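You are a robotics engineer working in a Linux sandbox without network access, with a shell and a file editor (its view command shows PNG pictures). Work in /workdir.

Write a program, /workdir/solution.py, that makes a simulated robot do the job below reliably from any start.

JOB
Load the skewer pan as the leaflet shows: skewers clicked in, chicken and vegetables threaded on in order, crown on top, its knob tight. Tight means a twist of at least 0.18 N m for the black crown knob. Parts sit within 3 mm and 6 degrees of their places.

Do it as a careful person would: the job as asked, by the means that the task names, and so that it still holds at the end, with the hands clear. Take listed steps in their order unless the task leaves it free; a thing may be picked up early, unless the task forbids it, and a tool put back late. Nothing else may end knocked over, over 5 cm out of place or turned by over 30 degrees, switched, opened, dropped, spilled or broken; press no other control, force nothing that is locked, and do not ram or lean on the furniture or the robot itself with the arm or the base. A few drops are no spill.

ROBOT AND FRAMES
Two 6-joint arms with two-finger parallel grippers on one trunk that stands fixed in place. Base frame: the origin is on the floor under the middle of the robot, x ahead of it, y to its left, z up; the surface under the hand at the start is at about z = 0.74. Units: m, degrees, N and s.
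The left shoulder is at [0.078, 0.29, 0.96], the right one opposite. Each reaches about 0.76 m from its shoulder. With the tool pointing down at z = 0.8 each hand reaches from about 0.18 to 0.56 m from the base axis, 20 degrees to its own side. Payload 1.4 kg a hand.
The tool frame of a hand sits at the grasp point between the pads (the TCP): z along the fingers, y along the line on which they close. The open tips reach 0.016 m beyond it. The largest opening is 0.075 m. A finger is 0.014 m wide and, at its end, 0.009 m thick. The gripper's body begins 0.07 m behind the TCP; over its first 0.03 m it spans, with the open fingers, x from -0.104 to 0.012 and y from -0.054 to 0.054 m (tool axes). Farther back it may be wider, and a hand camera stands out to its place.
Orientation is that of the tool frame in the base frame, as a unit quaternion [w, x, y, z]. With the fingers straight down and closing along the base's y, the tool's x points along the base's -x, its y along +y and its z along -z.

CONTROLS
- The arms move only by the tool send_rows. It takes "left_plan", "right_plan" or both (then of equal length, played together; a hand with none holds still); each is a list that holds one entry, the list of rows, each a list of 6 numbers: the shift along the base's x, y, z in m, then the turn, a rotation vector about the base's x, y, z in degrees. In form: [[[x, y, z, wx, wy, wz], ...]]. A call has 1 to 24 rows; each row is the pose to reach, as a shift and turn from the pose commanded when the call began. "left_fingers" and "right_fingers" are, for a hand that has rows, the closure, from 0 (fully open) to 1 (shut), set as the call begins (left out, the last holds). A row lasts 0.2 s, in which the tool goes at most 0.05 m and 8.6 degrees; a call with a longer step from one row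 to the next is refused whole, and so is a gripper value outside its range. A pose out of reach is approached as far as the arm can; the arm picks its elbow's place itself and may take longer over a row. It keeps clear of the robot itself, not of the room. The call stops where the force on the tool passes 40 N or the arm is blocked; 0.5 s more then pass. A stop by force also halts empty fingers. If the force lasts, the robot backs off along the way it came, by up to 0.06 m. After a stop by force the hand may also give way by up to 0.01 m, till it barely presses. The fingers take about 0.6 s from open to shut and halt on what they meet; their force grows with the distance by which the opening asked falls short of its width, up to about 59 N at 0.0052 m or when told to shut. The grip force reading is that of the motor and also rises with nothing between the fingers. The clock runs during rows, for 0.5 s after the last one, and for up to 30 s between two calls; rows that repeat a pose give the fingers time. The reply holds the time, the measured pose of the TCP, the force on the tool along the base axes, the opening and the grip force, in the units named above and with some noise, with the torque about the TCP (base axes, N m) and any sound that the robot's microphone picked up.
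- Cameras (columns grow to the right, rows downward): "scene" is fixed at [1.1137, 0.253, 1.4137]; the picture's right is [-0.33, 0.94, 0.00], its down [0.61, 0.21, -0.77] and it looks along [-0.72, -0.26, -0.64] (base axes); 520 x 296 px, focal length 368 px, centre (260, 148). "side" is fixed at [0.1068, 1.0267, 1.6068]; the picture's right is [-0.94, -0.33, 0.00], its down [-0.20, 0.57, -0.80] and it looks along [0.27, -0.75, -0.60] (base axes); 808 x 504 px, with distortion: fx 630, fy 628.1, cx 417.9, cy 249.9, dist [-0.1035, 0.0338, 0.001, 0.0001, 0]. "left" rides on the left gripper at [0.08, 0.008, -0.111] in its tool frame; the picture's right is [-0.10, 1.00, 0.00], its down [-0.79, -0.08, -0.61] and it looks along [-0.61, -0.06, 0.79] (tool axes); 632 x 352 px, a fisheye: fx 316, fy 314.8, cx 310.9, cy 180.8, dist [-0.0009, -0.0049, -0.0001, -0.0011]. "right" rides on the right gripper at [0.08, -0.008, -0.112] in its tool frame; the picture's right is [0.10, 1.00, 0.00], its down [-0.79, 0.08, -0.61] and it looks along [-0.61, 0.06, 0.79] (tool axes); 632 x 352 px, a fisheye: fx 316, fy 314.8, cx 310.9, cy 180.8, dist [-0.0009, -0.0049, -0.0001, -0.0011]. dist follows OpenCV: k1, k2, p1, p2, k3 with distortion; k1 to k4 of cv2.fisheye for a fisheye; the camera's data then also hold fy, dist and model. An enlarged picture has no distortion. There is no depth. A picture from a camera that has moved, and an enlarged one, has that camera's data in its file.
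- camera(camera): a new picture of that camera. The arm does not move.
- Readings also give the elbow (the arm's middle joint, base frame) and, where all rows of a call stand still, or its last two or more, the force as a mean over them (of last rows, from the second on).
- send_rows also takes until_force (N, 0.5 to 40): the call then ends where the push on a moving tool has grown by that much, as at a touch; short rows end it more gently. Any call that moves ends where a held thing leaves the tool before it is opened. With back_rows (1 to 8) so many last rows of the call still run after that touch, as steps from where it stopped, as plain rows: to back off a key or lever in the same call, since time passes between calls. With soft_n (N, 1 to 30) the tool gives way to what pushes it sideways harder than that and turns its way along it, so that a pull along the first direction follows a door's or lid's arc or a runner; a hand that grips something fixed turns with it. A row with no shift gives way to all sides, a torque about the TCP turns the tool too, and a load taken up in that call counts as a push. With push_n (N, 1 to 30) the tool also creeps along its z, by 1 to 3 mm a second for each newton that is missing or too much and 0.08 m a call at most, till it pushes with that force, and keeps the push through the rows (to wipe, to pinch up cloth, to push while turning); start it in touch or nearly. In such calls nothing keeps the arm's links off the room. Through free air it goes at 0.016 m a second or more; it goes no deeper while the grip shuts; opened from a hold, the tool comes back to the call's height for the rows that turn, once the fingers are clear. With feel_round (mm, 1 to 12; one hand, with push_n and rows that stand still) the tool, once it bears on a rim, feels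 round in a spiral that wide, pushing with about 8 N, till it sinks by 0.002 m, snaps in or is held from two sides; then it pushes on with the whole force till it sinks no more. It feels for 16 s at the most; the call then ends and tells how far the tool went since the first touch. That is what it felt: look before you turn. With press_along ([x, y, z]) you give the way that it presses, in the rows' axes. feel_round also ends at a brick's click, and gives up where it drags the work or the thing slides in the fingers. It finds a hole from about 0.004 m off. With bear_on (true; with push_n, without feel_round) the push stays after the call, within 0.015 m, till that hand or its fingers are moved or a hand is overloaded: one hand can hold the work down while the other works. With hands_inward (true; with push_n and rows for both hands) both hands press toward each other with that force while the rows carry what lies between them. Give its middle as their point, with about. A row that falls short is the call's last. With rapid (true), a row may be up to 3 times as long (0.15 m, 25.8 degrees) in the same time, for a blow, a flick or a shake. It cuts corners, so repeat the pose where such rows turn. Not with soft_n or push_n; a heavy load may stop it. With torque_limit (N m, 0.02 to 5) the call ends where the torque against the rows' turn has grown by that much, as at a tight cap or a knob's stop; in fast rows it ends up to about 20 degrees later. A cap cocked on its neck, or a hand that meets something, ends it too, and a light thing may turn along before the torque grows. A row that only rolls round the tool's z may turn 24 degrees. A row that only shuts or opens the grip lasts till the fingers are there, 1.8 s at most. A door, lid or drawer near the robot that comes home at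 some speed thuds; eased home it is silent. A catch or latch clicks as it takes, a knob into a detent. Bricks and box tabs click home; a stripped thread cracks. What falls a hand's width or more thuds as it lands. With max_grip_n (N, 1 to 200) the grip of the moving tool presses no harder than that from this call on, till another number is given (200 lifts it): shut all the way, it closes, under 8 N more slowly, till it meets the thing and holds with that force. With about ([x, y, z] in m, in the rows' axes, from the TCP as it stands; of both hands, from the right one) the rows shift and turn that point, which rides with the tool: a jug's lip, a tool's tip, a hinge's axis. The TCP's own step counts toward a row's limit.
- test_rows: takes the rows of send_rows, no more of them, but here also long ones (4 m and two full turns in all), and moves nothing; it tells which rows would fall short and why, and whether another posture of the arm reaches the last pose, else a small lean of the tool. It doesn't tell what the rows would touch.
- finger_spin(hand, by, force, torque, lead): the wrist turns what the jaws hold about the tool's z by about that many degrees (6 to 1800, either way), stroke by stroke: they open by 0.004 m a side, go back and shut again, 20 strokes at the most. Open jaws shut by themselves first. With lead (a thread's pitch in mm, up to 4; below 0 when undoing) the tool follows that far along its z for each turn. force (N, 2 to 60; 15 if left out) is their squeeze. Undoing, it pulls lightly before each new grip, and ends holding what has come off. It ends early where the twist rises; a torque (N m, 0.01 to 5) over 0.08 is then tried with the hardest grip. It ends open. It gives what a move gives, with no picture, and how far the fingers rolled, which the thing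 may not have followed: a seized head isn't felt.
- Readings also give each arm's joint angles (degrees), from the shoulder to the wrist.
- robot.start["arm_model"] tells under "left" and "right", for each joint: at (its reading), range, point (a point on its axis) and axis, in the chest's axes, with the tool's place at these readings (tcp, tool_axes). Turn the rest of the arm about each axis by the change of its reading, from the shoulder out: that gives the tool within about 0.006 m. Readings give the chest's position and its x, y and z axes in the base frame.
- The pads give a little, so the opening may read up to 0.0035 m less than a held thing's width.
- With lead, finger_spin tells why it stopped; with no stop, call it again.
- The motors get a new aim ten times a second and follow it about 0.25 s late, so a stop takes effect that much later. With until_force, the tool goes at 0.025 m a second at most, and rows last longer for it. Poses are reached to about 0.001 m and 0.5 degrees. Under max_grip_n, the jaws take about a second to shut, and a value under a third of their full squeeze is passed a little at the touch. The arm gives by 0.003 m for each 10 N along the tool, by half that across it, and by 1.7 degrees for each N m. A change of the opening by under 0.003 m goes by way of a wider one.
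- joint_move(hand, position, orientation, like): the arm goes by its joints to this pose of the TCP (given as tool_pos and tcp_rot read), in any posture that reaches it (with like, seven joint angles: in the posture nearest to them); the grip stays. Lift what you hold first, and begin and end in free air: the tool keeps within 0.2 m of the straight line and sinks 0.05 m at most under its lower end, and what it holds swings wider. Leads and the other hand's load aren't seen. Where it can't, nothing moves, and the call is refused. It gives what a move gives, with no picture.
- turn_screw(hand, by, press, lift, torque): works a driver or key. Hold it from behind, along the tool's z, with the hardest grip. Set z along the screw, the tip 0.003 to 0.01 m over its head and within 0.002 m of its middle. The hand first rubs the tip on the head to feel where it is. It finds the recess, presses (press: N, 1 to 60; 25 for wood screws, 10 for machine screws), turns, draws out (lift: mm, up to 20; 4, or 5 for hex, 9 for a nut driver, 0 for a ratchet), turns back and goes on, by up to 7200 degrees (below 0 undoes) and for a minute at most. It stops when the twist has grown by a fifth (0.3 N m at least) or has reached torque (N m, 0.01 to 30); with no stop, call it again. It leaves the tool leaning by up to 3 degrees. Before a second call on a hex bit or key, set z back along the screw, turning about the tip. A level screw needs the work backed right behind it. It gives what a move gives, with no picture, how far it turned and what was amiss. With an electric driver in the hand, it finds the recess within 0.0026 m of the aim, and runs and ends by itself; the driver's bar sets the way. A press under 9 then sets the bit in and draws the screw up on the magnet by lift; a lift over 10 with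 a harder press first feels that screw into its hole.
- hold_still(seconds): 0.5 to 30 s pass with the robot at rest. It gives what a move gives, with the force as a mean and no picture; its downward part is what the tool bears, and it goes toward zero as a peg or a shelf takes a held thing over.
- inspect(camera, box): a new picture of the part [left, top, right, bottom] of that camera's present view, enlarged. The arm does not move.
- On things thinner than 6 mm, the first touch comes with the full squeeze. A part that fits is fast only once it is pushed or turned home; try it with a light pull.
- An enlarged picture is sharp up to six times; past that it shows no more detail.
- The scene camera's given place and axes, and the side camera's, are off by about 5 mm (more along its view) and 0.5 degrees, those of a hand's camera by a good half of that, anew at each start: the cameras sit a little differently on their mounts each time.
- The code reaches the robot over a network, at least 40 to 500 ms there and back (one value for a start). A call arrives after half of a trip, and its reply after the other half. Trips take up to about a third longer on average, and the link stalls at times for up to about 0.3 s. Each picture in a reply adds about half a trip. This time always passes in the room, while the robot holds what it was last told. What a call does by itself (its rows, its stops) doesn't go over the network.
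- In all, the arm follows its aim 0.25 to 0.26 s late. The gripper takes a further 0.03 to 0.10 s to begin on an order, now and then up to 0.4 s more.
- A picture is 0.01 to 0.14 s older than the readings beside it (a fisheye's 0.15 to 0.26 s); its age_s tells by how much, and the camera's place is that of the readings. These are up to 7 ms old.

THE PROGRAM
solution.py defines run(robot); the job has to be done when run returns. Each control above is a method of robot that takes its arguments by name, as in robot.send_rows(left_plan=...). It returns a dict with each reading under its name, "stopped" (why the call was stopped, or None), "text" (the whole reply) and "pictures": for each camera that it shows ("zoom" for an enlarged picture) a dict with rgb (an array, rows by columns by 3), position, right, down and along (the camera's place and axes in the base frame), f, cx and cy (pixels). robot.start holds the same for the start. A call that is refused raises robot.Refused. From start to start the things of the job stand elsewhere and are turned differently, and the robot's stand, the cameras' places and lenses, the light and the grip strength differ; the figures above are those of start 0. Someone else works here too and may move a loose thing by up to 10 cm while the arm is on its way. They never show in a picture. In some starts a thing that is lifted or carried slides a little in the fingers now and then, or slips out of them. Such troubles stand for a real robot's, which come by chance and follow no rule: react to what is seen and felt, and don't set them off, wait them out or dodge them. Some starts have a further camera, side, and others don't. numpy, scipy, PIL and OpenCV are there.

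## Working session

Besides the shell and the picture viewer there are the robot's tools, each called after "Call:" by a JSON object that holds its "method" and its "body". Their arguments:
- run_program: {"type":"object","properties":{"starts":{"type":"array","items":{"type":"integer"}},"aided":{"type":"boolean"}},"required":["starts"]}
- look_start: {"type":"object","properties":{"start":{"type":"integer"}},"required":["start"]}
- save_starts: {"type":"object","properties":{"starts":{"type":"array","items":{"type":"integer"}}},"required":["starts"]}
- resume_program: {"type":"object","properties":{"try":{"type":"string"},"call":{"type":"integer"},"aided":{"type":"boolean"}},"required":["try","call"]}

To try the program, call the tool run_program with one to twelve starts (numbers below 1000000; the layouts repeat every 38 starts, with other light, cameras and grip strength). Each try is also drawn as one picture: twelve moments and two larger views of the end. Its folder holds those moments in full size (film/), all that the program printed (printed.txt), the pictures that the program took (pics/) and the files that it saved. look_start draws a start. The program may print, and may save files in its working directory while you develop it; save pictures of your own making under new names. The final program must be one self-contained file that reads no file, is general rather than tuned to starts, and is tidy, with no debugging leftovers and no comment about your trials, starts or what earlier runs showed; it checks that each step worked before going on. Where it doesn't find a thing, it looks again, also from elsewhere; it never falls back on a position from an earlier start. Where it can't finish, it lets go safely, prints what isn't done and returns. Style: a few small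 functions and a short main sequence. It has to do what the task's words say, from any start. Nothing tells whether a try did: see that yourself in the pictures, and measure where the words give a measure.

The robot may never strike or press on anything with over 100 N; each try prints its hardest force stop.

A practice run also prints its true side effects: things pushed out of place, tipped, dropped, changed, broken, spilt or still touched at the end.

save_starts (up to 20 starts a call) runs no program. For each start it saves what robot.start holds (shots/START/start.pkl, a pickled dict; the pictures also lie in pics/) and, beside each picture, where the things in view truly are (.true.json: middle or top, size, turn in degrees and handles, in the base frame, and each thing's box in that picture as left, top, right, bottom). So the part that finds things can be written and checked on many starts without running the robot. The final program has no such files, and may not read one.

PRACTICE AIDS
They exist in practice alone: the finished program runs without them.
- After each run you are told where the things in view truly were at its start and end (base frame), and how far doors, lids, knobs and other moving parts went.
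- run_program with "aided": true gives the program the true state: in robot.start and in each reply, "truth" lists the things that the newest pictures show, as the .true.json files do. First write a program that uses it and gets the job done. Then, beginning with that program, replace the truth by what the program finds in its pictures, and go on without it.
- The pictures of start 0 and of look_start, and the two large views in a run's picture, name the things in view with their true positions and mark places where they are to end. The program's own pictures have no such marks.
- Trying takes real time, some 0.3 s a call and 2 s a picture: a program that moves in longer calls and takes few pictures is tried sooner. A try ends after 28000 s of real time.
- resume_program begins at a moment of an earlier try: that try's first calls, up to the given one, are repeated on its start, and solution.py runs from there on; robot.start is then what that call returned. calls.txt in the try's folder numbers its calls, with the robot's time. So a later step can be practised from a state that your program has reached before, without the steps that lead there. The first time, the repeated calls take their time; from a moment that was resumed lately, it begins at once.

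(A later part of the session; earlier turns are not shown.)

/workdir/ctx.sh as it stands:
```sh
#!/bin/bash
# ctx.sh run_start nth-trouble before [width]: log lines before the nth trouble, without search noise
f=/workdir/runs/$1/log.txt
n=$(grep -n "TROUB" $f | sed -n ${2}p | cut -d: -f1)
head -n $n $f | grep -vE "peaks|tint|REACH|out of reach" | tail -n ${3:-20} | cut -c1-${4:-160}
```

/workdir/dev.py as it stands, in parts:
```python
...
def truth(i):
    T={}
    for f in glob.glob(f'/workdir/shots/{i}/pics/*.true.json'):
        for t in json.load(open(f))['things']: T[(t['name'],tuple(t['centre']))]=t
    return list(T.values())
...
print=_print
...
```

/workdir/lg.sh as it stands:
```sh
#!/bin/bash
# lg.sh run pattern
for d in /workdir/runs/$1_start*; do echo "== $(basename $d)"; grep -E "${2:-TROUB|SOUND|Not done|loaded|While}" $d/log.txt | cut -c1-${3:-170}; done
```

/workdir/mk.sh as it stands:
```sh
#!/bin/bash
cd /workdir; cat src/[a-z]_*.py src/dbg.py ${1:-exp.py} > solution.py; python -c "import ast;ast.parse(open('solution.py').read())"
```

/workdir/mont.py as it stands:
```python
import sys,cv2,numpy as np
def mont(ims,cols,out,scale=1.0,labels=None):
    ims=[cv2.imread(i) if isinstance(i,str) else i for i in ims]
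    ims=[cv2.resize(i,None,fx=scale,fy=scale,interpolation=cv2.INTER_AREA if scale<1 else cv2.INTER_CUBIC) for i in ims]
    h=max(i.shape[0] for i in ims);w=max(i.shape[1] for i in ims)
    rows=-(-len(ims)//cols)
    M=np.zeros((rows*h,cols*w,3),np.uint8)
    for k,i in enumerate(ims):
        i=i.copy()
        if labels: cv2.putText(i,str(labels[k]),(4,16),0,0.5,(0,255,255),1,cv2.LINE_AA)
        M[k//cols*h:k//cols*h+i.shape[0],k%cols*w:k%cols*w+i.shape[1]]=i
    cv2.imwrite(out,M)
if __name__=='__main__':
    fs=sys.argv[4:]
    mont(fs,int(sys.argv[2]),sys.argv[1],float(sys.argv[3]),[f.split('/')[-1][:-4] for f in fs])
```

```bash
cd /workdir; ./lg.sh 043 'TROUB|While' 130 | uniq -c | cut -c5-; ./lg.sh 044 'TROUB|While' 130 | uniq -c | cut -c5-
```

```text
  1 == 043_start106
  2 TROUBLE Looking again, as the pan is not where it was
  1 TROUBLE Looking again, as the squash is not where it was
  1 == 043_start79
  1 == 043_start80
  4 TROUBLE Looking again, as the pan is not where it was
  1 TROUBLE Looking again, as the skewer has turned in the fingers
  1 == 043_start81
  1 TROUBLE Looking again, as the chicken is not where it was
  1 == 043_start82
  1 == 043_start83
  1 TROUBLE Looking again, as the squash is not where it was
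  1 == 043_start84
  1 TROUBLE Looking again, as the pan is not found
  1 TROUBLE Looking again, as the carrot is not where it was
  1 TROUBLE Looking again, as the fingers have missed the knob
  1 TROUBLE Looking again, as the knob is not where it was
  1 TROUBLE Looking again, as no knob is found within reach
  2 TROUBLE Looking again, as the knob is not where it was
  1 == 043_start85
  1 TROUBLE Looking again, as the fingers do not get round the skewer
  1 == 043_start86
  1 TROUBLE Looking again, as the squash is not seen in its place
  4 TROUBLE Looking again, as no squash is found within reach
  1 == 043_start87
  1 == 043_start88
  1 TROUBLE Looking again, as the knob is not where it was
  1 TROUBLE Looking again, as the left arm was stopped: stopped in row 8 (left hand): the held thing left the tool; the commanded pose
  1 == 043_start89
  1 TROUBLE Looking again, as the courgette is not where it was
  1 == 044_start118
  1 == 044_start131
  1 == 044_start134
  1 TROUBLE Looking again, as the left arm was stopped: stopped in row 4 (left hand): the held thing left the tool; the commanded pose
  1 TROUBLE Looking again, as the fingers have missed the chicken
  5 TROUBLE Looking again, as no carrot is found within reach
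  1 == 044_start135
  1 TROUBLE Looking again, as the squash is not where it was
  1 TROUBLE Looking again, as the left arm was stopped: stopped in row 4 (left hand): the force on the tool passed its limit at 40 N (
  1 TROUBLE Looking again, as the squash is not where it was
  1 TROUBLE Looking again, as the left arm was stopped: stopped in row 5 (left hand): the force on the tool passed its limit at 40 N (
  1 TROUBLE Looking again, as the left arm was stopped: stopped in row 3 (left hand): the force on the tool passed its limit at 40 N (
  1 While clearing the hands: the left arm was stopped: stopped in row 5 (left hand): the force on the tool passed its limit at 40 N (
  1 == 044_start138
  1 TROUBLE Looking again, as the courgette is not where it was
  1 TROUBLE Looking again, as the chicken is not where it was
  1 TROUBLE Looking again, as no chicken is found within reach
  3 TROUBLE Looking again, as the chicken is not where it was
  1 == 044_start139
  5 TROUBLE Looking again, as no courgette is found within reach
  1 == 044_start140
  1 TROUBLE Looking again, as the pan is not found
  1 TROUBLE Looking again, as no knob is found within reach
  1 == 044_start146
  1 TROUBLE Looking again, as the pan is not found
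  1 TROUBLE Looking again, as the right arm was stopped: stopped in row 7 (right hand): the force on the tool passed its limit at 40 N
  1 TROUBLE Looking again, as the crown is not where it was
  1 == 044_start148
  1 == 044_start149
  1 TROUBLE Looking again, as the knob is not where it was
  2 TROUBLE Looking again, as no knob is found within reach
  1 TROUBLE Looking again, as the knob is not where it was
  1 TROUBLE Looking again, as no knob is found within reach
  1 == 044_start150
  1 TROUBLE Looking again, as the fingers have missed the knob
  1 == 044_start151
```

```bash
cd /workdir; grep -hE "left the tool|thud|has not come|not seen in the fingers" runs/0{29,33,40,43,44,46}_start*/log.txt -H | cut -c1-190 | sed 's/runs.//; s/.log.txt//' | grep -v TROUBLE.*stopped | awk -F: '{print}' | cut -c1-170 | head -70
```

```text
029_start1:   SOUND 207 ['heard: thud', 'stopped in row 19 (right hand): the held thing left the tool; the commanded pose is now the measured one']
029_start3:TROUBLE Looking again, as the skewer is not seen in the fingers
029_start4:   SOUND 191 ['stopped in row 1 (right hand): the held thing left the tool; the commanded pose is now the measured one']
029_start4:   SOUND 319 ['stopped in row 4 (right hand): the held thing left the tool; the commanded pose is now the measured one']
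029_start4:   SOUND 455 ['stopped in row 1 (right hand): the held thing left the tool; the commanded pose is now the measured one']
029_start6:   SOUND 247 ['heard: thud']
029_start6:  seated False 0.00 [0.0 0.0 0.0] t 404.8 p [ 478.0 -150.8  895.6] F [1.2, -1.3, 4.4] gap 0.0535 ['heard: thud']
029_start6:   SOUND 450 ['stopped in row 1 (left hand): the held thing left the tool; the commanded pose is now the measured one']
029_start6:TROUBLE Looking again, as the chicken is not seen in the fingers
029_start9:   SOUND 904 ['stopped in row 5 (right hand): the held thing left the tool; the commanded pose is now the measured one']
033_start19:   SOUND 291 ['heard: thud, thud', 'stopped in row 8 (right hand): the held thing left the tool; the commanded pose is now the measured one']
040_start17:   SOUND 836 ['heard: thud', 'stopped in row 5 (right hand): the arm was blocked; the commanded pose is now the measured one']
040_start17:   SOUND 846 ['stopped in row 3 (right hand): the held thing left the tool; the commanded pose is now the measured one']
043_start84:   SOUND 827 ['heard: thud']
043_start88:   SOUND 463 ['stopped in row 8 (left hand): the held thing left the tool; the commanded pose is now the measured one']
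044_start134:   SOUND 209 ['stopped in row 4 (left hand): the held thing left the tool; the commanded pose is now the measured one']
046_start177:TROUBLE Looking again, as the crown has not come along
046_start177:   SOUND 826 ['stopped in row 2 (right hand): the held thing left the tool; the commanded pose is now the measured one']
```

```bash
cd /workdir; ./ctx.sh 046_start155 1 8; echo; ./ctx.sh 046_start172 1 10; echo; ./ctx.sh 046_start172 2 10; echo; ./ctx.sh 046_start172 3 6; echo; ./ctx.sh 046_start173 1 5; echo;  ./ctx.sh 046_start154 1 8 250
```

```text
  [210] face 0.92 [474.4  84.3 742.1] [ 0.9  0.1 -0.0]
  grasp t 576.5 err [-11.5 -10.3  62.2] [-0.3  0.5 -0.1] F [-4.0, -3.6, 2.3] gap 0.0578 []
  [211] carrot 0.56 [475.0  83.8 741.3] [ 0.6 -0.1 -0.0]
  [212] face 0.88 [474.8  83.8 741.3] [ 0.4 -0.2 -0.0]
  grasp t 580.8 err [-0.3  1.1 12.4] [ 0.2 -0.0  0.1] F [1.1, 0.5, 4.0] gap 0.0578 []
  [213] carrot 0.20 [473.4  84.2 742.2] [ 0.7 -0.7 -0.0]
  [214] face 0.10 [473.7  84.1 742.4] [ 1.6  0.4 -0.0]
TROUBLE Looking again, as the carrot is not where it was

  [156] chicken 0.60 [221.7 374.7 742.6] [ 3.6 -2.0 -0.7]
  [157] face 0.87 [221.2 375.4 742.4] [ 1.6 -2.6 -0.6]
  grasp t 369.9 err [ 2.2  3.9 15.5] [0.4 0.1 0.2] F [0.4, 1.5, 7.6] gap 0.0581 []
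  [158] chicken 0.74 [221.1 375.0 742.1] [ 1.8 -2.7 -0.6]
  [159] face 0.78 [221.4 375.4 742.1] [ 0.7 -1.5 -0.6]
  grasp t 372.2 err [ 1.0  0.8 12.5] [0.9 0.7 0.6] F [1.6, 1.2, 16.8] gap 0.0581 []
  [160] chicken 0.76 [220.7 374.8 741.4] [ 1.2 -1.6 -0.6]
  [161] face 0.84 [220.9 375.2 741.4] [ 0.1 -0.9 -0.6]
  grasp t 374.6 err [ 0.4  0.6 12.4] [0.9 0.9 0.6] F [4.0, -0.5, 21.8] gap 0.0577 []
TROUBLE Looking again, as the fingers do not get round the chicken

  seated True 0.64 [0.6 1.4 0.2] t 1154.4 p [ 473.6 -144.1  863.3] F [0.8, 0.0, 3.4] gap 0.0606 []
STEP carrot on skewer 3 1157.0
plan slide right [52.0 30.0  0.0] [(-10, 0)]
  slide t 1167.9 err [ 2.3  0.6 15.5] [-0.3 -0.5  0.1] F [0.0, 1.8, 3.5] gap 0.0 []
  slide t 1169.5 err [ 1.7 -0.2  9.9] [-0.3 -0.5  0.1] F [-1.6, 1.6, 3.8] gap 0.0 []
  pressed t 1171.2 err [ 0.3 -1.4  1.2] [-0.3 -0.3  0.2] F [-0.3, -0.4, 11.8] gap 0.0 []
  slid t 1174.3 err [-7.1 -8.5 -0.0] [-2.0  2.2  0.0] F [-4.7, -5.3, 4.9] gap 0.0 []
  [483] carrot 0.12 [252.3  -0.4 742.2] [-0.3  0.0  0.0]
  [484] face 0.09 [251.8   0.5 742.3] [-2.2 -1.1  0.0]
TROUBLE Looking again, as the carrot is not where it was

  lifted t 1483.3 p [ 231.8 -311.5  796.3] F [-0.5, -2.2, -5.7] gap 0.0231 []
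plan put [340.0 150.0 750.0] [(-20, -45)]
  LATE [-0.1 -2.2  2.7 -1.7 -0.8  0.1] t 1491.2 p [342.1 147.5 805.4] F [-10.5, -12.2, -0.8] gap 0.0231 []
plan crown 14.9 [(20, 60)]
  [582] crown 0.39 [345.7 153.2 752.3] [ 0.8 -0.1  8.7]
TROUBLE Looking again, as the crown is not where it was

   SOUND 191 ['heard: snap']
STEP skewer 3 465.5
plan skewer 12.3 [(20, 30)]
  [127] skewer 0.35 [ 472.7 -121.3  768.0] [-0.1 -0.0  0.0]
TROUBLE Looking again, as the skewer is not where it was

plan carrot 10.8 [(35, 165)]
  [322] carrot 0.88 [220.6 140.7 754.1] [0.9 3.9 0.1]
  [323] face 0.92 [220.6 141.2 754.2] [0.2 0.3 0.1]
  grasp t 908.4 err [ 35.3 -30.7  59.6] [-0.7  1.0 -1.1] F [-8.6, -11.3, -0.7] gap 0.058 []
  [324] carrot 0.79 [220.9 142.2 754.3] [0.4 0.3 0.1]
  [325] face 0.86 [220.8 142.8 754.4] [0.3 0.0 0.1]
  grasp t 913.0 err [ 0.7 -2.5 11.0] [ 0.0  0.7 -0.2] F [1.2, 0.0, 3.8] gap 0.058 []
TROUBLE Looking again, as the right arm is held back by the robot's body
```

```bash
cd /workdir; ./ctx.sh 046_start177 1 8; echo; ./ctx.sh 046_start177 2 12; echo; ./ctx.sh 046_start177 3 12; echo; ./ctx.sh 043_start86 1 14; echo; ./ctx.sh 043_start84 3 14
```

```text
  grasp t 1636.3 err [-6.6  2.2  4.7] [0.7 1.3 0.4] F [-11.8, 5.5, 2.2] gap 0.0579 []
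  [452] carrot 0.69 [655.3  46.7 742.5] [ 0.4  0.9 -0.0]
  [453] face 0.69 [655.6  46.8 742.4] [ 0.5  0.8 -0.0]
  grasp t 1640.1 err [-3.0  0.6  9.2] [ 0.3  0.3 -0.1] F [-7.1, 3.3, 3.3] gap 0.0579 []
  [454] carrot 0.62 [658.8  47.8 746.4] [ 0.3  1.2 -0.0]
  [455] face 0.61 [659.1  47.9 746.4] [ 0.2  1.0 -0.0]
  grasp t 1643.7 err [ 0.7 -2.4 15.4] [-0.2 -0.9 -0.1] F [2.2, -0.1, 3.7] gap 0.0579 []
TROUBLE Looking again, as the left arm does not reach [0.7 0.1 0.8]

  [549] face 0.78 [ 525.2 -193.8  839.4] [0.1 0.0 0.0]
  seated True 0.79 [0.6 0.9 0.9] t 2035.2 p [ 523.2 -194.3  865.4] F [3.0, -0.4, 3.2] gap 0.0695 []
STEP crown 2038.5
plan crown 14.2 [(30, -15)]
  [550] crown 0.95 [ 464.8 -292.2  739.4] [ 0.0  0.7 86.1]
  grasp t 2046.3 err [-9.6 14.0 58.1] [-0.2  0.2  0.0] F [0.6, 0.2, 4.8] gap 0.0488 []
  [551] crown 0.91 [ 464.9 -292.4  738.3] [ 0.1  0.7 86.1]
  grasp t 2051.3 err [-1.9  0.7 10.8] [-0.1  0.3  0.0] F [0.6, -0.4, 3.8] gap 0.0488 []
  [552] crown 0.96 [ 465.2 -292.2  738.2] [ 0.1  0.6 86.1]
  grasp t 2053.5 err [-0.9  0.8 -0.8] [-0.1  0.0 -0.2] F [0.0, 1.3, 5.0] gap 0.0488 []
  lifted t 2056.9 p [ 461.4 -290.2  797.2] F [-0.8, 1.1, -4.8] gap 0.0002 []
TROUBLE Looking again, as the crown has not come along

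STEP crown 2038.5
plan crown 14.2 [(30, -15)]
  [550] crown 0.95 [ 464.8 -292.2  739.4] [ 0.0  0.7 86.1]
  grasp t 2046.3 err [-9.6 14.0 58.1] [-0.2  0.2  0.0] F [0.6, 0.2, 4.8] gap 0.0488 []
  [551] crown 0.91 [ 464.9 -292.4  738.3] [ 0.1  0.7 86.1]
  grasp t 2051.3 err [-1.9  0.7 10.8] [-0.1  0.3  0.0] F [0.6, -0.4, 3.8] gap 0.0488 []
  [552] crown 0.96 [ 465.2 -292.2  738.2] [ 0.1  0.6 86.1]
  grasp t 2053.5 err [-0.9  0.8 -0.8] [-0.1  0.0 -0.2] F [0.0, 1.3, 5.0] gap 0.0488 []
  lifted t 2056.9 p [ 461.4 -290.2  797.2] F [-0.8, 1.1, -4.8] gap 0.0002 []
TROUBLE Looking again, as the crown has not come along
   SOUND 826 ['stopped in row 2 (right hand): the held thing left the tool; the commanded pose is now the measured one']
TROUBLE Looking again, as the right arm was stopped: stopped in row 2 (right hand): the held thing left the tool; the commanded pose is now the measured one

  [492] pan 0.33 [ 513.1 -198.3  739.9] [  -0.0   -0.0 -100.7]
  DRIFT [ 0.4 -2.3 -0.5]
  [493] squash 0.30 [ 473.9 -245.0  839.2] [0.2 0.4 0.0]
  [494] face 0.08 [ 473.4 -245.9  839.0] [ 2.3 -1.4  0.0]
  seated False 0.00 [0.0 0.0 0.0] t 1183.5 p [ 454.2 -235.5  951.1] F [-13.5, -1.4, -3.9] gap 0.0698 []
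  [495] pan 0.56 [ 509.9 -199.3  739.6] [  -0.1    0.1 -100.6]
  [496] squash 0.31 [ 469.3 -244.4  837.9] [-0.3 -0.5  0.0]
  [497] face 0.27 [ 468.5 -243.4  837.5] [-2.7 -3.4  0.0]
  seated False 0.00 [0.0 0.0 0.0] t 1187.6 p [ 463.1 -225.8  949.1] F [14.6, 1.9, 4.5] gap 0.0698 []
  [498] pan 0.55 [ 510.3 -199.8  740.0] [  -0.1   -0.0 -100.4]
  [499] squash 0.29 [ 468.8 -246.0  838.2] [-0.1 -0.5  0.0]
  [500] face 0.11 [ 469.1 -245.8  838.3] [-0.5  0.3  0.0]
  seated False 0.00 [0.0 0.0 0.0] t 1193.1 p [ 456.5 -253.2  948.5] F [13.1, 1.9, 3.1] gap 0.0698 []
TROUBLE Looking again, as the squash is not seen in its place

  [579] pan 0.52 [476.6 -96.6 739.6] [ -0.1   0.0 -87.0]
  hold t 1625.6 off [0.6 0.7 7.9] tilt [-0.1  0.1] in hand [ 2.6 -0.2 23.2] F [14.1, 6.1, 4.2] gap 0.0317
  [580] knob 0.82 [477.8 -95.2 902.3] [-0.2 -0.7 75.0]
  [581] pan 0.52 [477.6 -96.6 740.3] [  0.1  -0.0 -87.1]
  hold t 1628.0 off [ 0.4  1.5 -1.0] tilt [-0.6 -0.2] in hand [ 2.5 -0.1 23.4] F [13.2, 4.7, 5.7] gap 0.0317
  pulled t 1630.1 err [-0.1  0.5  3.1] [-0.4  0.5  0.2] F [-13.8, -6.4, -5.2] gap 0.0317 []
   SOUND 827 ['heard: thud']
STEP tight 1633.7
plan tighten 60 [(20, 26)]
  DRIFT [ 0.9 -1.6 -1.3]
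  [582] pan 0.45 [477.9 -94.2 740.1] [  0.1  -0.0 -87.1]
  [583] knob 0.22 [477.5 -94.7 885.2] [ 0.0 -0.0  2.1]
  knob height 6.0 pan -87.1 t 1637.4 p [476.6 -97.1 941.6] F [-12.6, -4.1, -4.2] gap 0.0498 []
TROUBLE Looking again, as the fingers have missed the knob
```

```bash
cd /workdir; ls shots/15 shots/15/pics; grep -E "PARTS|votes|plan" runs/046_start167/log.txt | cut -c1-420 | head -5; python - <<'E'
from dev import *
import json
for t in truth(15): print(t['name'],np.round(t['centre'],3),t.get('yaw'),np.round(t['size'],3))
E
```

```text
shots/15:
pics
start.pkl

shots/15/pics:
000_left.json
000_left.png
000_left.true.json
000_right.json
000_right.png
000_right.true.json
000_scene.json
000_scene.png
000_scene.true.json
000_side.json
000_side.png
000_side.true.json
  votes [3.2 0.7 0.0] t 31.7 p [ 456.9  -63.1 1000.5] F [0.8, -1.0, 4.2] gap 0.0752 []
PARTS 18 ['crow 0.81 t0 13', 'bloc 0.86 t0 [ 559.0 -105.0]', 'squa 0.86 t17 1', 'cour 0.86 t4 4', 'squa 0.87 t0 4', 'skew 0.93 t0 47', 'skew 0.79 t0 2', 'skew 0.97 t1 3', 'carr 0.85 t1 6', 'carr 0.88 t9 5', 'cour 0.83 t0 4', 'squa 0.91 t2 4', 'carr 0.72 t6 2', 'chic 0.73 t8 2', 'cour 0.81 t2 2', 'chic 0.72 t7 2', 'boar 0.76 t0 [359.0 171.0]', 'knob 0.73 t0 [ 776.0 -145.0]']
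  votes [3.5 0.3 0.0] t 285.7 p [ 459.4  -73.4 1000.3] F [-0.4, -1.0, 3.3] gap 0.0752 []
PARTS 18 ['boar 0.76 t0 [359.0 171.0]', 'crow 0.82 t0 14', 'bloc 0.93 t0 [ 558.0 -105.0]', 'cour 0.83 t0 2', 'cour 0.91 t4 4', 'squa 0.87 t16 2', 'carr 0.90 t1 3', 'skew 0.94 t0 46', 'skew 0.94 t0 2', 'skew 0.96 t1 2', 'cour 0.85 t0 4', 'squa 0.91 t2 4', 'squa 0.90 t3 0', 'chic 0.87 t4 1', 'carr 0.90 t2 2', 'carr 0.80 t5 1', 'chic 0.82 t0 3', 'knob 0.84 t0 [ 771.0 -151.0]']
  votes [3.5 0.5 0.0] t 511.1 p [ 460.1  -74.7 1000.6] F [0.4, -0.1, 3.9] gap 0.0752 []
skewer pan [0.68 0.00 0.82] -45.0 [0.26 0.20 0.16]
squash round [0.46 0.04 0.76] 67.0 [0.05 0.05 0.02]
chicken chunk [0.36 0.23 0.76] -121.0 [0.04 0.04 0.02]
courgette round [0.32 0.32 0.76] -157.0 [0.04 0.04 0.02]
carrot round [ 0.34 -0.02  0.75] -27.0 [0.03 0.03 0.02]
courgette round [0.32 0.08 0.76] 77.0 [0.04 0.04 0.02]
chicken chunk [0.24 0.09 0.75] 53.0 [0.04 0.04 0.02]
courgette round [ 0.43 -0.05  0.75] 5.0 [0.04 0.04 0.02]
squash round [0.54 0.24 0.75] -10.0 [0.05 0.05 0.02]
carrot round [0.48 0.39 0.75] 112.0 [0.03 0.03 0.02]
chicken chunk [0.14 0.22 0.75] 48.0 [0.04 0.04 0.02]
carrot round [0.20 0.29 0.75] -147.0 [0.03 0.03 0.02]
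squash round [0.46 0.19 0.76] 30.0 [0.05 0.05 0.02]
three-armed crown [ 0.68 -0.26  0.75] -52.0 [0.13 0.11 0.02]
steel skewer [ 0.52 -0.08  0.82] -39.0 [0.02 0.02 0.15]
steel skewer [ 0.56 -0.10  0.82] -39.0 [0.02 0.02 0.15]
```

View /workdir/runs/046_start167/film.png

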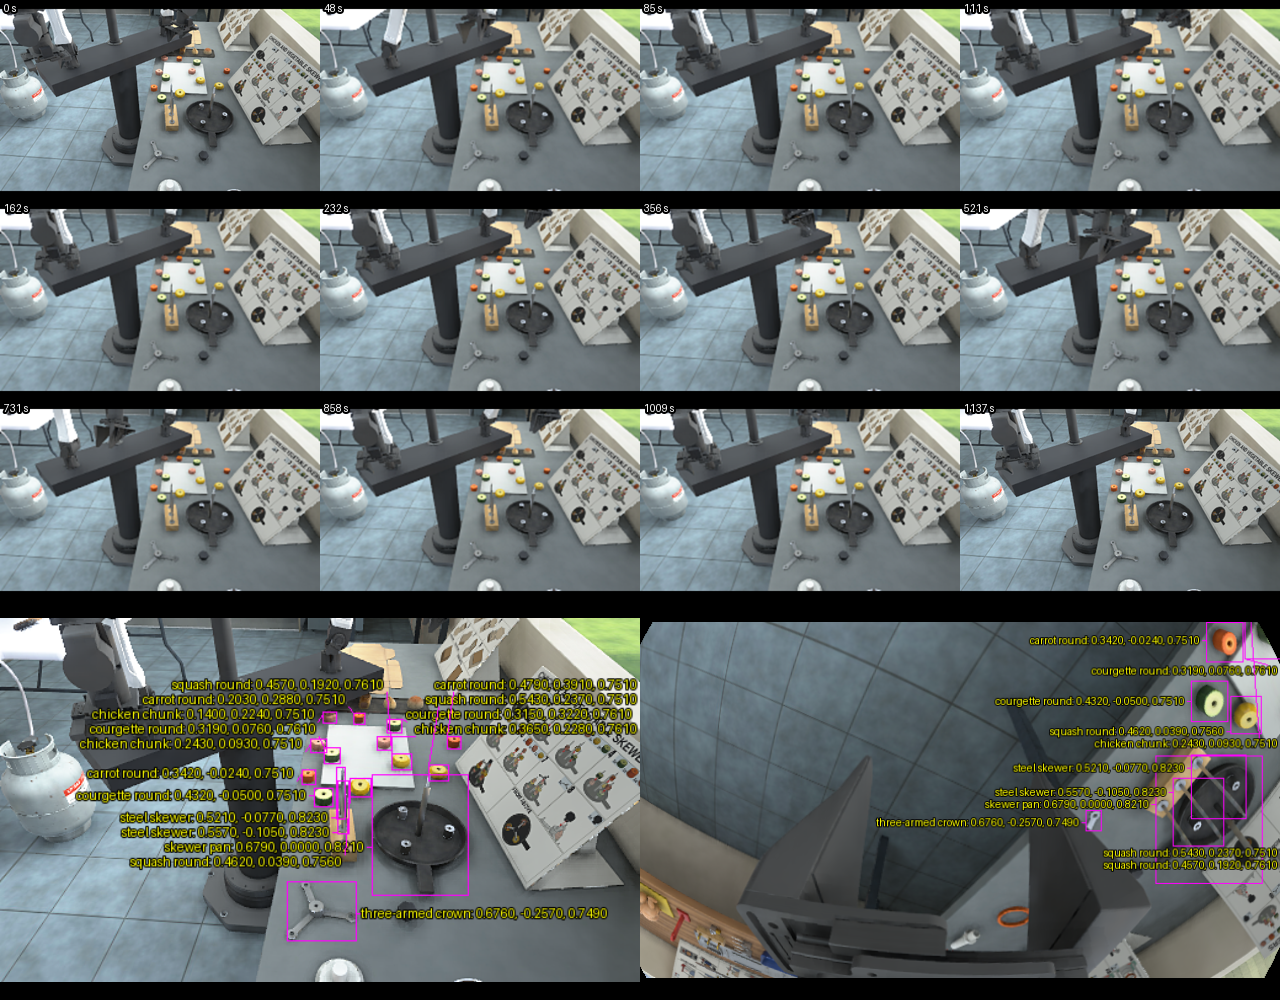

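```bash
cd /workdir; cat simplan.py; python - <<'E'
from dev import *
rows=[]
for i in range(38):
    T=truth(i)
    pan=[t for t in T if 'pan' in t['name']][0]; y=pan['yaw']
    c=np.array(pan['centre'][:2])-0.0335*np.array([np.cos(np.radians(y)),np.sin(np.radians(y))])
    sk=[t for t in T if 'steel' in t['name']]; cr=[t for t in T if 'crown' in t['name']]
    food=np.array([t['centre'][:2] for t in T if t['name'].split()[0] in('squash','chicken','carrot','courgette')])
    yaw=sk[0]['yaw'] if sk else np.nan
    R=np.array([[np.cos(np.radians(yaw)),-np.sin(np.radians(yaw))],[np.sin(np.radians(yaw)),np.cos(np.radians(yaw))]])
    rows.append((yaw,i,c,np.linalg.norm(c-[.06,-.3]),y-yaw,(-c)@R,(np.array(sk[0]['centre'][:2])-c)@R if sk else 0,(np.array(cr[0]['centre'][:2])-c)@R if cr else 0,food[:,0].min()))
for r in sorted(rows,key=lambda r:r[0]): print(r[1],'yaw',r[0],'pan',np.round(r[2],2),'r %.2f'%r[3],'rel',r[4],'robot',np.round(r[5],2),'sk',np.round(r[6],2),'cr',np.round(r[7],2),'minx %.2f'%r[8])
E
```

```text
# offline: run the step planning with teleporting hands
from dev import *
import dev,time,sys
G=vars(dev);out=[]
def take(job,arm,part,rot):
    job.parts.remove(part);pos=grasp_point(part,rot);arm.held=Part(part.kind,(part.pos-pos)@rot,rot.T@part.rot);arm.at=(pos,rot)
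    arm.pose=lambda q=None:arm.at
    out.append('%s%s%d'%('' if arm.side=='right' else 'L',part.kind[:3],round(lean_of(rot))))
def set_down(job,arm,spot,rot):
    job.parts.append(Part(arm.held.kind,spot,spin(bearing(rot@arm.held.rot[:,0]))));arm.held=None;out.append('>%d'%round(lean_of(rot)))
def slide(job,part,least):
    rating,level,arm,leg=best_slide(job,part)
    if rating<=least: return False
    P=leg(level)[0];part.pos=part.pos+P[2][0]-P[1][0];out.append('SLIDE');return True
G.update(slide=slide,take=take,set_down=set_down,trace_plan=lambda *a:None)
def sim(job):
    arm=job.right;done=[ORIGIN,0]
    for _ in range(3):
        for shift,twist,blockers in pan_moves(job):
            track=pan_track(job,shift,twist)+[0,0,0,.01]
            if towing(job.without(*blockers), shift, twist)[0] > 0.003 and all(shift_part(job,[p],lambda part: free_spots(job, part, part.pos, track)) for p in blockers): break
        else: break
        arm.state[15:]+=[*shift[:2],twist];out.append('(s%d t%d)'%(length(shift)*1000,twist))
    shift,twist=done
    out.append('pan%.2f rem%d|'%(length((job.pan()[0]-arm.base)*FLAT),remoteness(job,ORIGIN,0)*1000));make_room(job);out.append('|')
    while steps_left(job):
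        name,step,*a=steps_left(job)[0]
        if step is click_in: rot=fetch(job,'skewer',job.socket(a[0]),TABLE+.175);job.stacks[a[0]]=0;job.sounds[a[0]]=['snap']
        elif step is thread:
            i=a[0];entry=SKEWER-COLLAR-PIECE*job.stacks[i]
            rot=fetch(job,LAYERS[job.stacks[i]][i],job.next_seat(i)+UP*(entry-.04),TABLE+.195,i);job.stacks[i]+=1
        elif step is put_crown: rot=fetch(job,'crown',job.pan()[0]+UP*SHOULDER,TABLE+.205);job.mounted.append('crown')
        elif step is start_knob: rot=fetch(job,'knob',job.pan()[0]+UP*(SHOULDER+HUB),TABLE+.21);job.mounted+=['knob','tight']
        arm.held=None;out.append(',')
if __name__=='__main__':
  for run in sys.argv[1:]:
    out.clear();t=time.time()
    try: sim(runjob(run))
    except Trouble as e: out.append(str(e))
    print(run,'%ds'%(time.time()-t),''.join(o if o[0] in '>,' else ' '+o for o in out),flush=True)
14 yaw -126.0 pan [0.48 0.00] r 0.52 rel 35.0 robot [ 0.29 -0.39] sk [ 0.06 -0.17] cr [ 0.27 -0.06] minx 0.24
10 yaw -121.0 pan [ 0.54 -0.20] r 0.49 rel 28.0 robot [ 0.11 -0.57] sk [ 0.02 -0.19] cr [ 0.25 -0.07] minx 0.26
26 yaw -120.0 pan [ 0.54 -0.03] r 0.55 rel 33.0 robot [ 0.24 -0.48] sk [ 0.07 -0.17] cr [ 0.27 -0.07] minx 0.29
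3 yaw -117.0 pan [ 0.49 -0.06] r 0.50 rel 21.0 robot [ 0.17 -0.47] sk [ 0.04 -0.19] cr [ 0.23 -0.11] minx 0.23
29 yaw -115.0 pan [0.49 0.01] r 0.53 rel 27.0 robot [ 0.22 -0.44] sk [ 0.06 -0.15] cr [ 0.26 -0.11] minx 0.23
35 yaw -103.0 pan [ 0.52 -0.09] r 0.51 rel 16.0 robot [ 0.03 -0.53] sk [ 0.01 -0.21] cr [ 0.22 -0.19] minx 0.26
31 yaw -102.0 pan [ 0.61 -0.10] r 0.58 rel 22.0 robot [ 0.03 -0.62] sk [ 0.04 -0.23] cr [ 0.25 -0.17] minx 0.32
34 yaw -102.0 pan [0.46 0.00] r 0.50 rel 12.0 robot [ 0.10 -0.45] sk [ 0.01 -0.17] cr [ 0.24 -0.12] minx 0.23
8 yaw -101.0 pan [ 0.48 -0.09] r 0.47 rel 14.0 robot [-0.00 -0.49] sk [ 0.02 -0.20] cr [ 0.26 -0.16] minx 0.23
9 yaw -101.0 pan [ 0.59 -0.18] r 0.54 rel 17.0 robot [-0.07 -0.61] sk [ 0.01 -0.18] cr [ 0.23 -0.18] minx 0.33
4 yaw -98.0 pan [ 0.45 -0.18] r 0.41 rel 1.0 robot [-0.12 -0.47] sk [-0.02 -0.23] cr [ 0.17 -0.18] minx 0.18
22 yaw -98.0 pan [ 0.56 -0.10] r 0.54 rel 5.0 robot [-0.02 -0.57] sk [ 0.00 -0.23] cr [ 0.21 -0.20] minx 0.27
25 yaw -97.0 pan [ 0.63 -0.13] r 0.59 rel 10.0 robot [-0.05 -0.64] sk [-0.05 -0.22] cr [ 0.18 -0.16] minx 0.37
19 yaw -96.0 pan [ 0.53 -0.13] r 0.50 rel 22.0 robot [-0.07 -0.54] sk [-0.05 -0.21] cr [ 0.18 -0.20] minx 0.30
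13 yaw -95.0 pan [ 0.51 -0.14] r 0.47 rel -10.0 robot [-0.10 -0.52] sk [-0.06 -0.26] cr [ 0.17 -0.23] minx 0.23
32 yaw -95.0 pan [ 0.55 -0.03] r 0.56 rel 15.0 robot [ 0.02 -0.55] sk [-0.08 -0.17] cr [ 0.15 -0.19] minx 0.26
17 yaw -93.0 pan [ 0.57 -0.25] r 0.52 rel 4.0 robot [-0.22 -0.59] sk [-0.03 -0.15] cr [ 0.18 -0.16] minx 0.32
20 yaw -93.0 pan [ 0.41 -0.15] r 0.38 rel 3.0 robot [-0.13 -0.42] sk [-0.02 -0.19] cr [ 0.19 -0.19] minx 0.17
33 yaw -93.0 pan [0.49 0.03] r 0.54 rel 6.0 robot [ 0.05 -0.49] sk [-0.08 -0.23] cr [ 0.21 -0.20] minx 0.25
18 yaw -92.0 pan [ 0.56 -0.15] r 0.52 rel -4.0 robot [-0.13 -0.57] sk [-0.04 -0.21] cr [ 0.17 -0.26] minx 0.26
5 yaw -91.0 pan [ 0.56 -0.10] r 0.54 rel 2.0 robot [-0.09 -0.56] sk [-0.06 -0.21] cr [ 0.20 -0.21] minx 0.27
1 yaw -90.0 pan [ 0.51 -0.05] r 0.52 rel 0.0 robot [-0.05 -0.51] sk [-0.07 -0.20] cr [ 0.17 -0.19] minx 0.26
11 yaw -89.0 pan [ 0.48 -0.20] r 0.44 rel 1.0 robot [-0.21 -0.48] sk [-0.12 -0.23] cr [ 0.17 -0.21] minx 0.23
2 yaw -87.0 pan [ 0.43 -0.12] r 0.41 rel 3.0 robot [-0.14 -0.42] sk [-0.13 -0.16] cr [ 0.10 -0.22] minx 0.17
27 yaw -87.0 pan [ 0.55 -0.14] r 0.51 rel -8.0 robot [-0.17 -0.54] sk [-0.03 -0.18] cr [ 0.18 -0.21] minx 0.28
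21 yaw -86.0 pan [ 0.64 -0.16] r 0.60 rel -2.0 robot [-0.20 -0.63] sk [-0.06 -0.17] cr [ 0.18 -0.21] minx 0.37
36 yaw -86.0 pan [ 0.55 -0.20] r 0.50 rel -4.0 robot [-0.23 -0.53] sk [-0.05 -0.17] cr [ 0.19 -0.20] minx 0.27
16 yaw -85.0 pan [ 0.50 -0.17] r 0.45 rel 8.0 robot [-0.21 -0.48] sk [-0.08 -0.24] cr [ 0.15 -0.23] minx 0.22
30 yaw -84.0 pan [ 0.46 -0.10] r 0.45 rel -6.0 robot [-0.15 -0.45] sk [-0.05 -0.19] cr [ 0.15 -0.22] minx 0.23
12 yaw -82.0 pan [ 0.55 -0.06] r 0.55 rel -16.0 robot [-0.13 -0.54] sk [-0.08 -0.17] cr [ 0.14 -0.23] minx 0.27
24 yaw -82.0 pan [ 0.46 -0.23] r 0.40 rel 3.0 robot [-0.29 -0.42] sk [-0.14 -0.15] cr [ 0.15 -0.24] minx 0.15
37 yaw -82.0 pan [ 0.56 -0.14] r 0.52 rel -8.0 robot [-0.21 -0.53] sk [-0.05 -0.18] cr [ 0.17 -0.24] minx 0.33
28 yaw -77.0 pan [ 0.53 -0.15] r 0.49 rel -6.0 robot [-0.27 -0.48] sk [-0.11 -0.20] cr [ 0.11 -0.22] minx 0.26
7 yaw -75.0 pan [ 0.60 -0.16] r 0.56 rel -23.0 robot [-0.31 -0.54] sk [-0.11 -0.19] cr [ 0.13 -0.25] minx 0.32
0 yaw -72.0 pan [ 0.56 -0.13] r 0.52 rel -25.0 robot [-0.30 -0.49] sk [-0.14 -0.20] cr [ 0.09 -0.25] minx 0.28
6 yaw -65.0 pan [ 0.51 -0.20] r 0.46 rel -25.0 robot [-0.40 -0.38] sk [-0.10 -0.15] cr [ 0.12 -0.25] minx 0.28
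23 yaw -62.0 pan [0.51 0.00] r 0.54 rel -28.0 robot [-0.24 -0.45] sk [-0.13 -0.16] cr [ 0.08 -0.27] minx 0.28
15 yaw -39.0 pan [0.66 0.02] r 0.68 rel -6.0 robot [-0.49 -0.43] sk [-0.04 -0.16] cr [ 0.19 -0.21] minx 0.14
```

```bash
cd /workdir; cat sub.py; awk 'length>120 {print FILENAME":"FNR": "$0}' src/[a-z]_*.py | cut -c1-230; python -m pyflakes --version; python -m pycodestyle --version
```

```text
def sub(f,a,b):
    f='/workdir/src/'+[g for g in __import__('os').listdir('/workdir/src') if g.startswith(f)][0];s=open(f).read();assert s.count(a)==1,(f,s.count(a),a);open(f,'w').write(s.replace(a,b))
def cut(f,a,b,new=''):
    """replace from marker a up to (not including) marker b"""
    f='/workdir/src/'+[g for g in __import__('os').listdir('/workdir/src') if g.startswith(f)][0];s=open(f).read();i=s.index(a);j=s.index(b,i) if b else len(s);open(f,'w').write(s[:i]+new+s[j:])
src/b_view.py:84:     there, which are good to about detail. Returns the parameters, their covariance and the share of the visible outline that lies on edges.
src/c_arm.py:39:         self.zero_tool = np.array(model["tcp"]) + chest, Rotation.from_matrix(np.array(model["tool_axes"]).T).as_matrix()
src/d_shapes.py:61:     parts, columns = [rim_shape(eye), flanks(eye, ORIGIN, [(0.006, 0.03), (0.006, SHOULDER)], 12)], [(UP * SHOULDER, 0.005, SHOULDER)]
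src/d_shapes.py:97:         parts += [ring(eyelet + level, 0.009, 12, bearing(out) - 130, bearing(out) + 130), ring(eyelet + level, 0.004, 8)]
src/d_shapes.py:98:         parts += [line(0.016 * out + side, 0.052 * out + side, 6) for side in level + [[1], [-1]] * np.cross(UP, out) * 0.006]
src/d_shapes.py:175:             return [(self.pos + self.rot @ [x, y, BLOCK_TOP], 0.018) for x in (-0.013, 0.013) for y in np.linspace(-0.053, 0.053, 5)]
src/e_find.py:74:         part = max([part] + [guess for guess in guesses if measure(view, guess, 0.004, 4)], key=lambda guess: guess.support)
src/f_search.py:139:     for pos, rot in chart.matches(Part(kind, ORIGIN).shape, period, likeness(job, chart, kind), 0.35) if best < 0.7 else []:
src/f_search.py:142:             part = Part(kind, pos + rot[:, 1] * 0.02 * share, rot) if kind == "block" else Part(kind, pos, rot @ spin(20 * share))
src/f_search.py:144:             part.support *= sample(close.clear, close.pixels(part.shape(UP + 0.001)[:, 0] @ part.rot.T + part.pos)).mean()
src/g_plan.py:138:     return [viewpoint(arm, part.pos + UP * 0.02, rot, top + 0.06, 18 if lean_of(rot) > -22 else 26), (above, rot), (grasp, rot)]
src/g_plan.py:211:             postures = list(takewhile(lambda q: q is not None, (arm.solve(*pose, arm.middle, bend=27) for pose in poses)))
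src/g_plan.py:212:             rating *= len(postures) == len(poses) and np.interp(min(q[2] for q in postures), [27, 34, 54], [0.15, 0.2, 1])
src/g_plan.py:267:     legs = [(sliding(job, part, shifts[np.argmax(gains)], roll), leans) for roll, leans in SLIDING if gains.max() > 0.008]
src/g_plan.py:268:     options = [(*plan(arm, (part.pos, leg), leans=leans), arm, leg) for arm in (job.left, job.right) for leg, leans in legs]
src/g_plan.py:290:     shifts, moves, staying = shifts[job.on_table(pos + shifts + 0.05 * unit(shifts))], {}, remoteness(job, ORIGIN, 0) - 0.015
src/g_plan.py:297:                             if min(room_at(part.pos, track), room_at(part.pos, track[-4:]) - 0.015) < part.size()[0] + 0.012]
src/h_move.py:62:     view, inward = arm.look(part.pos + UP * 0.018, 0.07 if part.kind == "crown" else 0.045 + shift), lean_of(arm.pose()[1]) < -5
src/h_move.py:67:         part.pos, part.rot = view.point(view.pixels(part.middle()), TABLE + part.size()[1] / 2) * FLAT + UP * TABLE, spin(bearing(part.rot[:, 0]))
src/h_move.py:283:     for rating, rot, arm, part in sorted([(*best_take(job, part), part) for part in parts], key=lambda option: -option[0]):
src/i_survey.py:30:     for swerve, lean, height in (0, 10, 1.02), (-45, 0, 1.0), (-15, 30, 1.02), (45, 0, 1.0), (15, 20, 1.08), (0, 15, 1.0):
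src/i_survey.py:74:                 view.hide(np.vstack([ring(job.socket(index) + UP * z, 0.028, 12)[:, 0] for z in (0, 0.005 + PIECE * count)]))
src/i_survey.py:97:         poses = (viewpoint(arm, point, attitude(bearing(point - arm.base) + swerve, lean), 0.95) for lean in range(0, 50, 5))
src/j_steps.py:132:     while height > 0.006 and clearance(job, *holding(arm, seat() + UP * (height - 0.003), rot), arm.gap + 0.022, columns) > 0.003:
src/j_steps.py:192:     pos, rot, support = best_fit(locate(view, knob_shape, seat + UP * 0.003, spin(angle), spread) for angle in (0, 20, 40))
src/j_steps.py:256:     steps = [("skewer %d" % (index + 1), click_in, index) for index in order if not job.clicked(index) and not job.mounted]
src/j_steps.py:286:     for action in withdraw, lambda job: [put_aside(job, arm) for arm in (job.left, job.right) if arm.held], lambda job: [park(arm) for arm in (job.left, job.right)]:
python3.13: No module named pyflakes
python3.13: No module named pycodestyle
```

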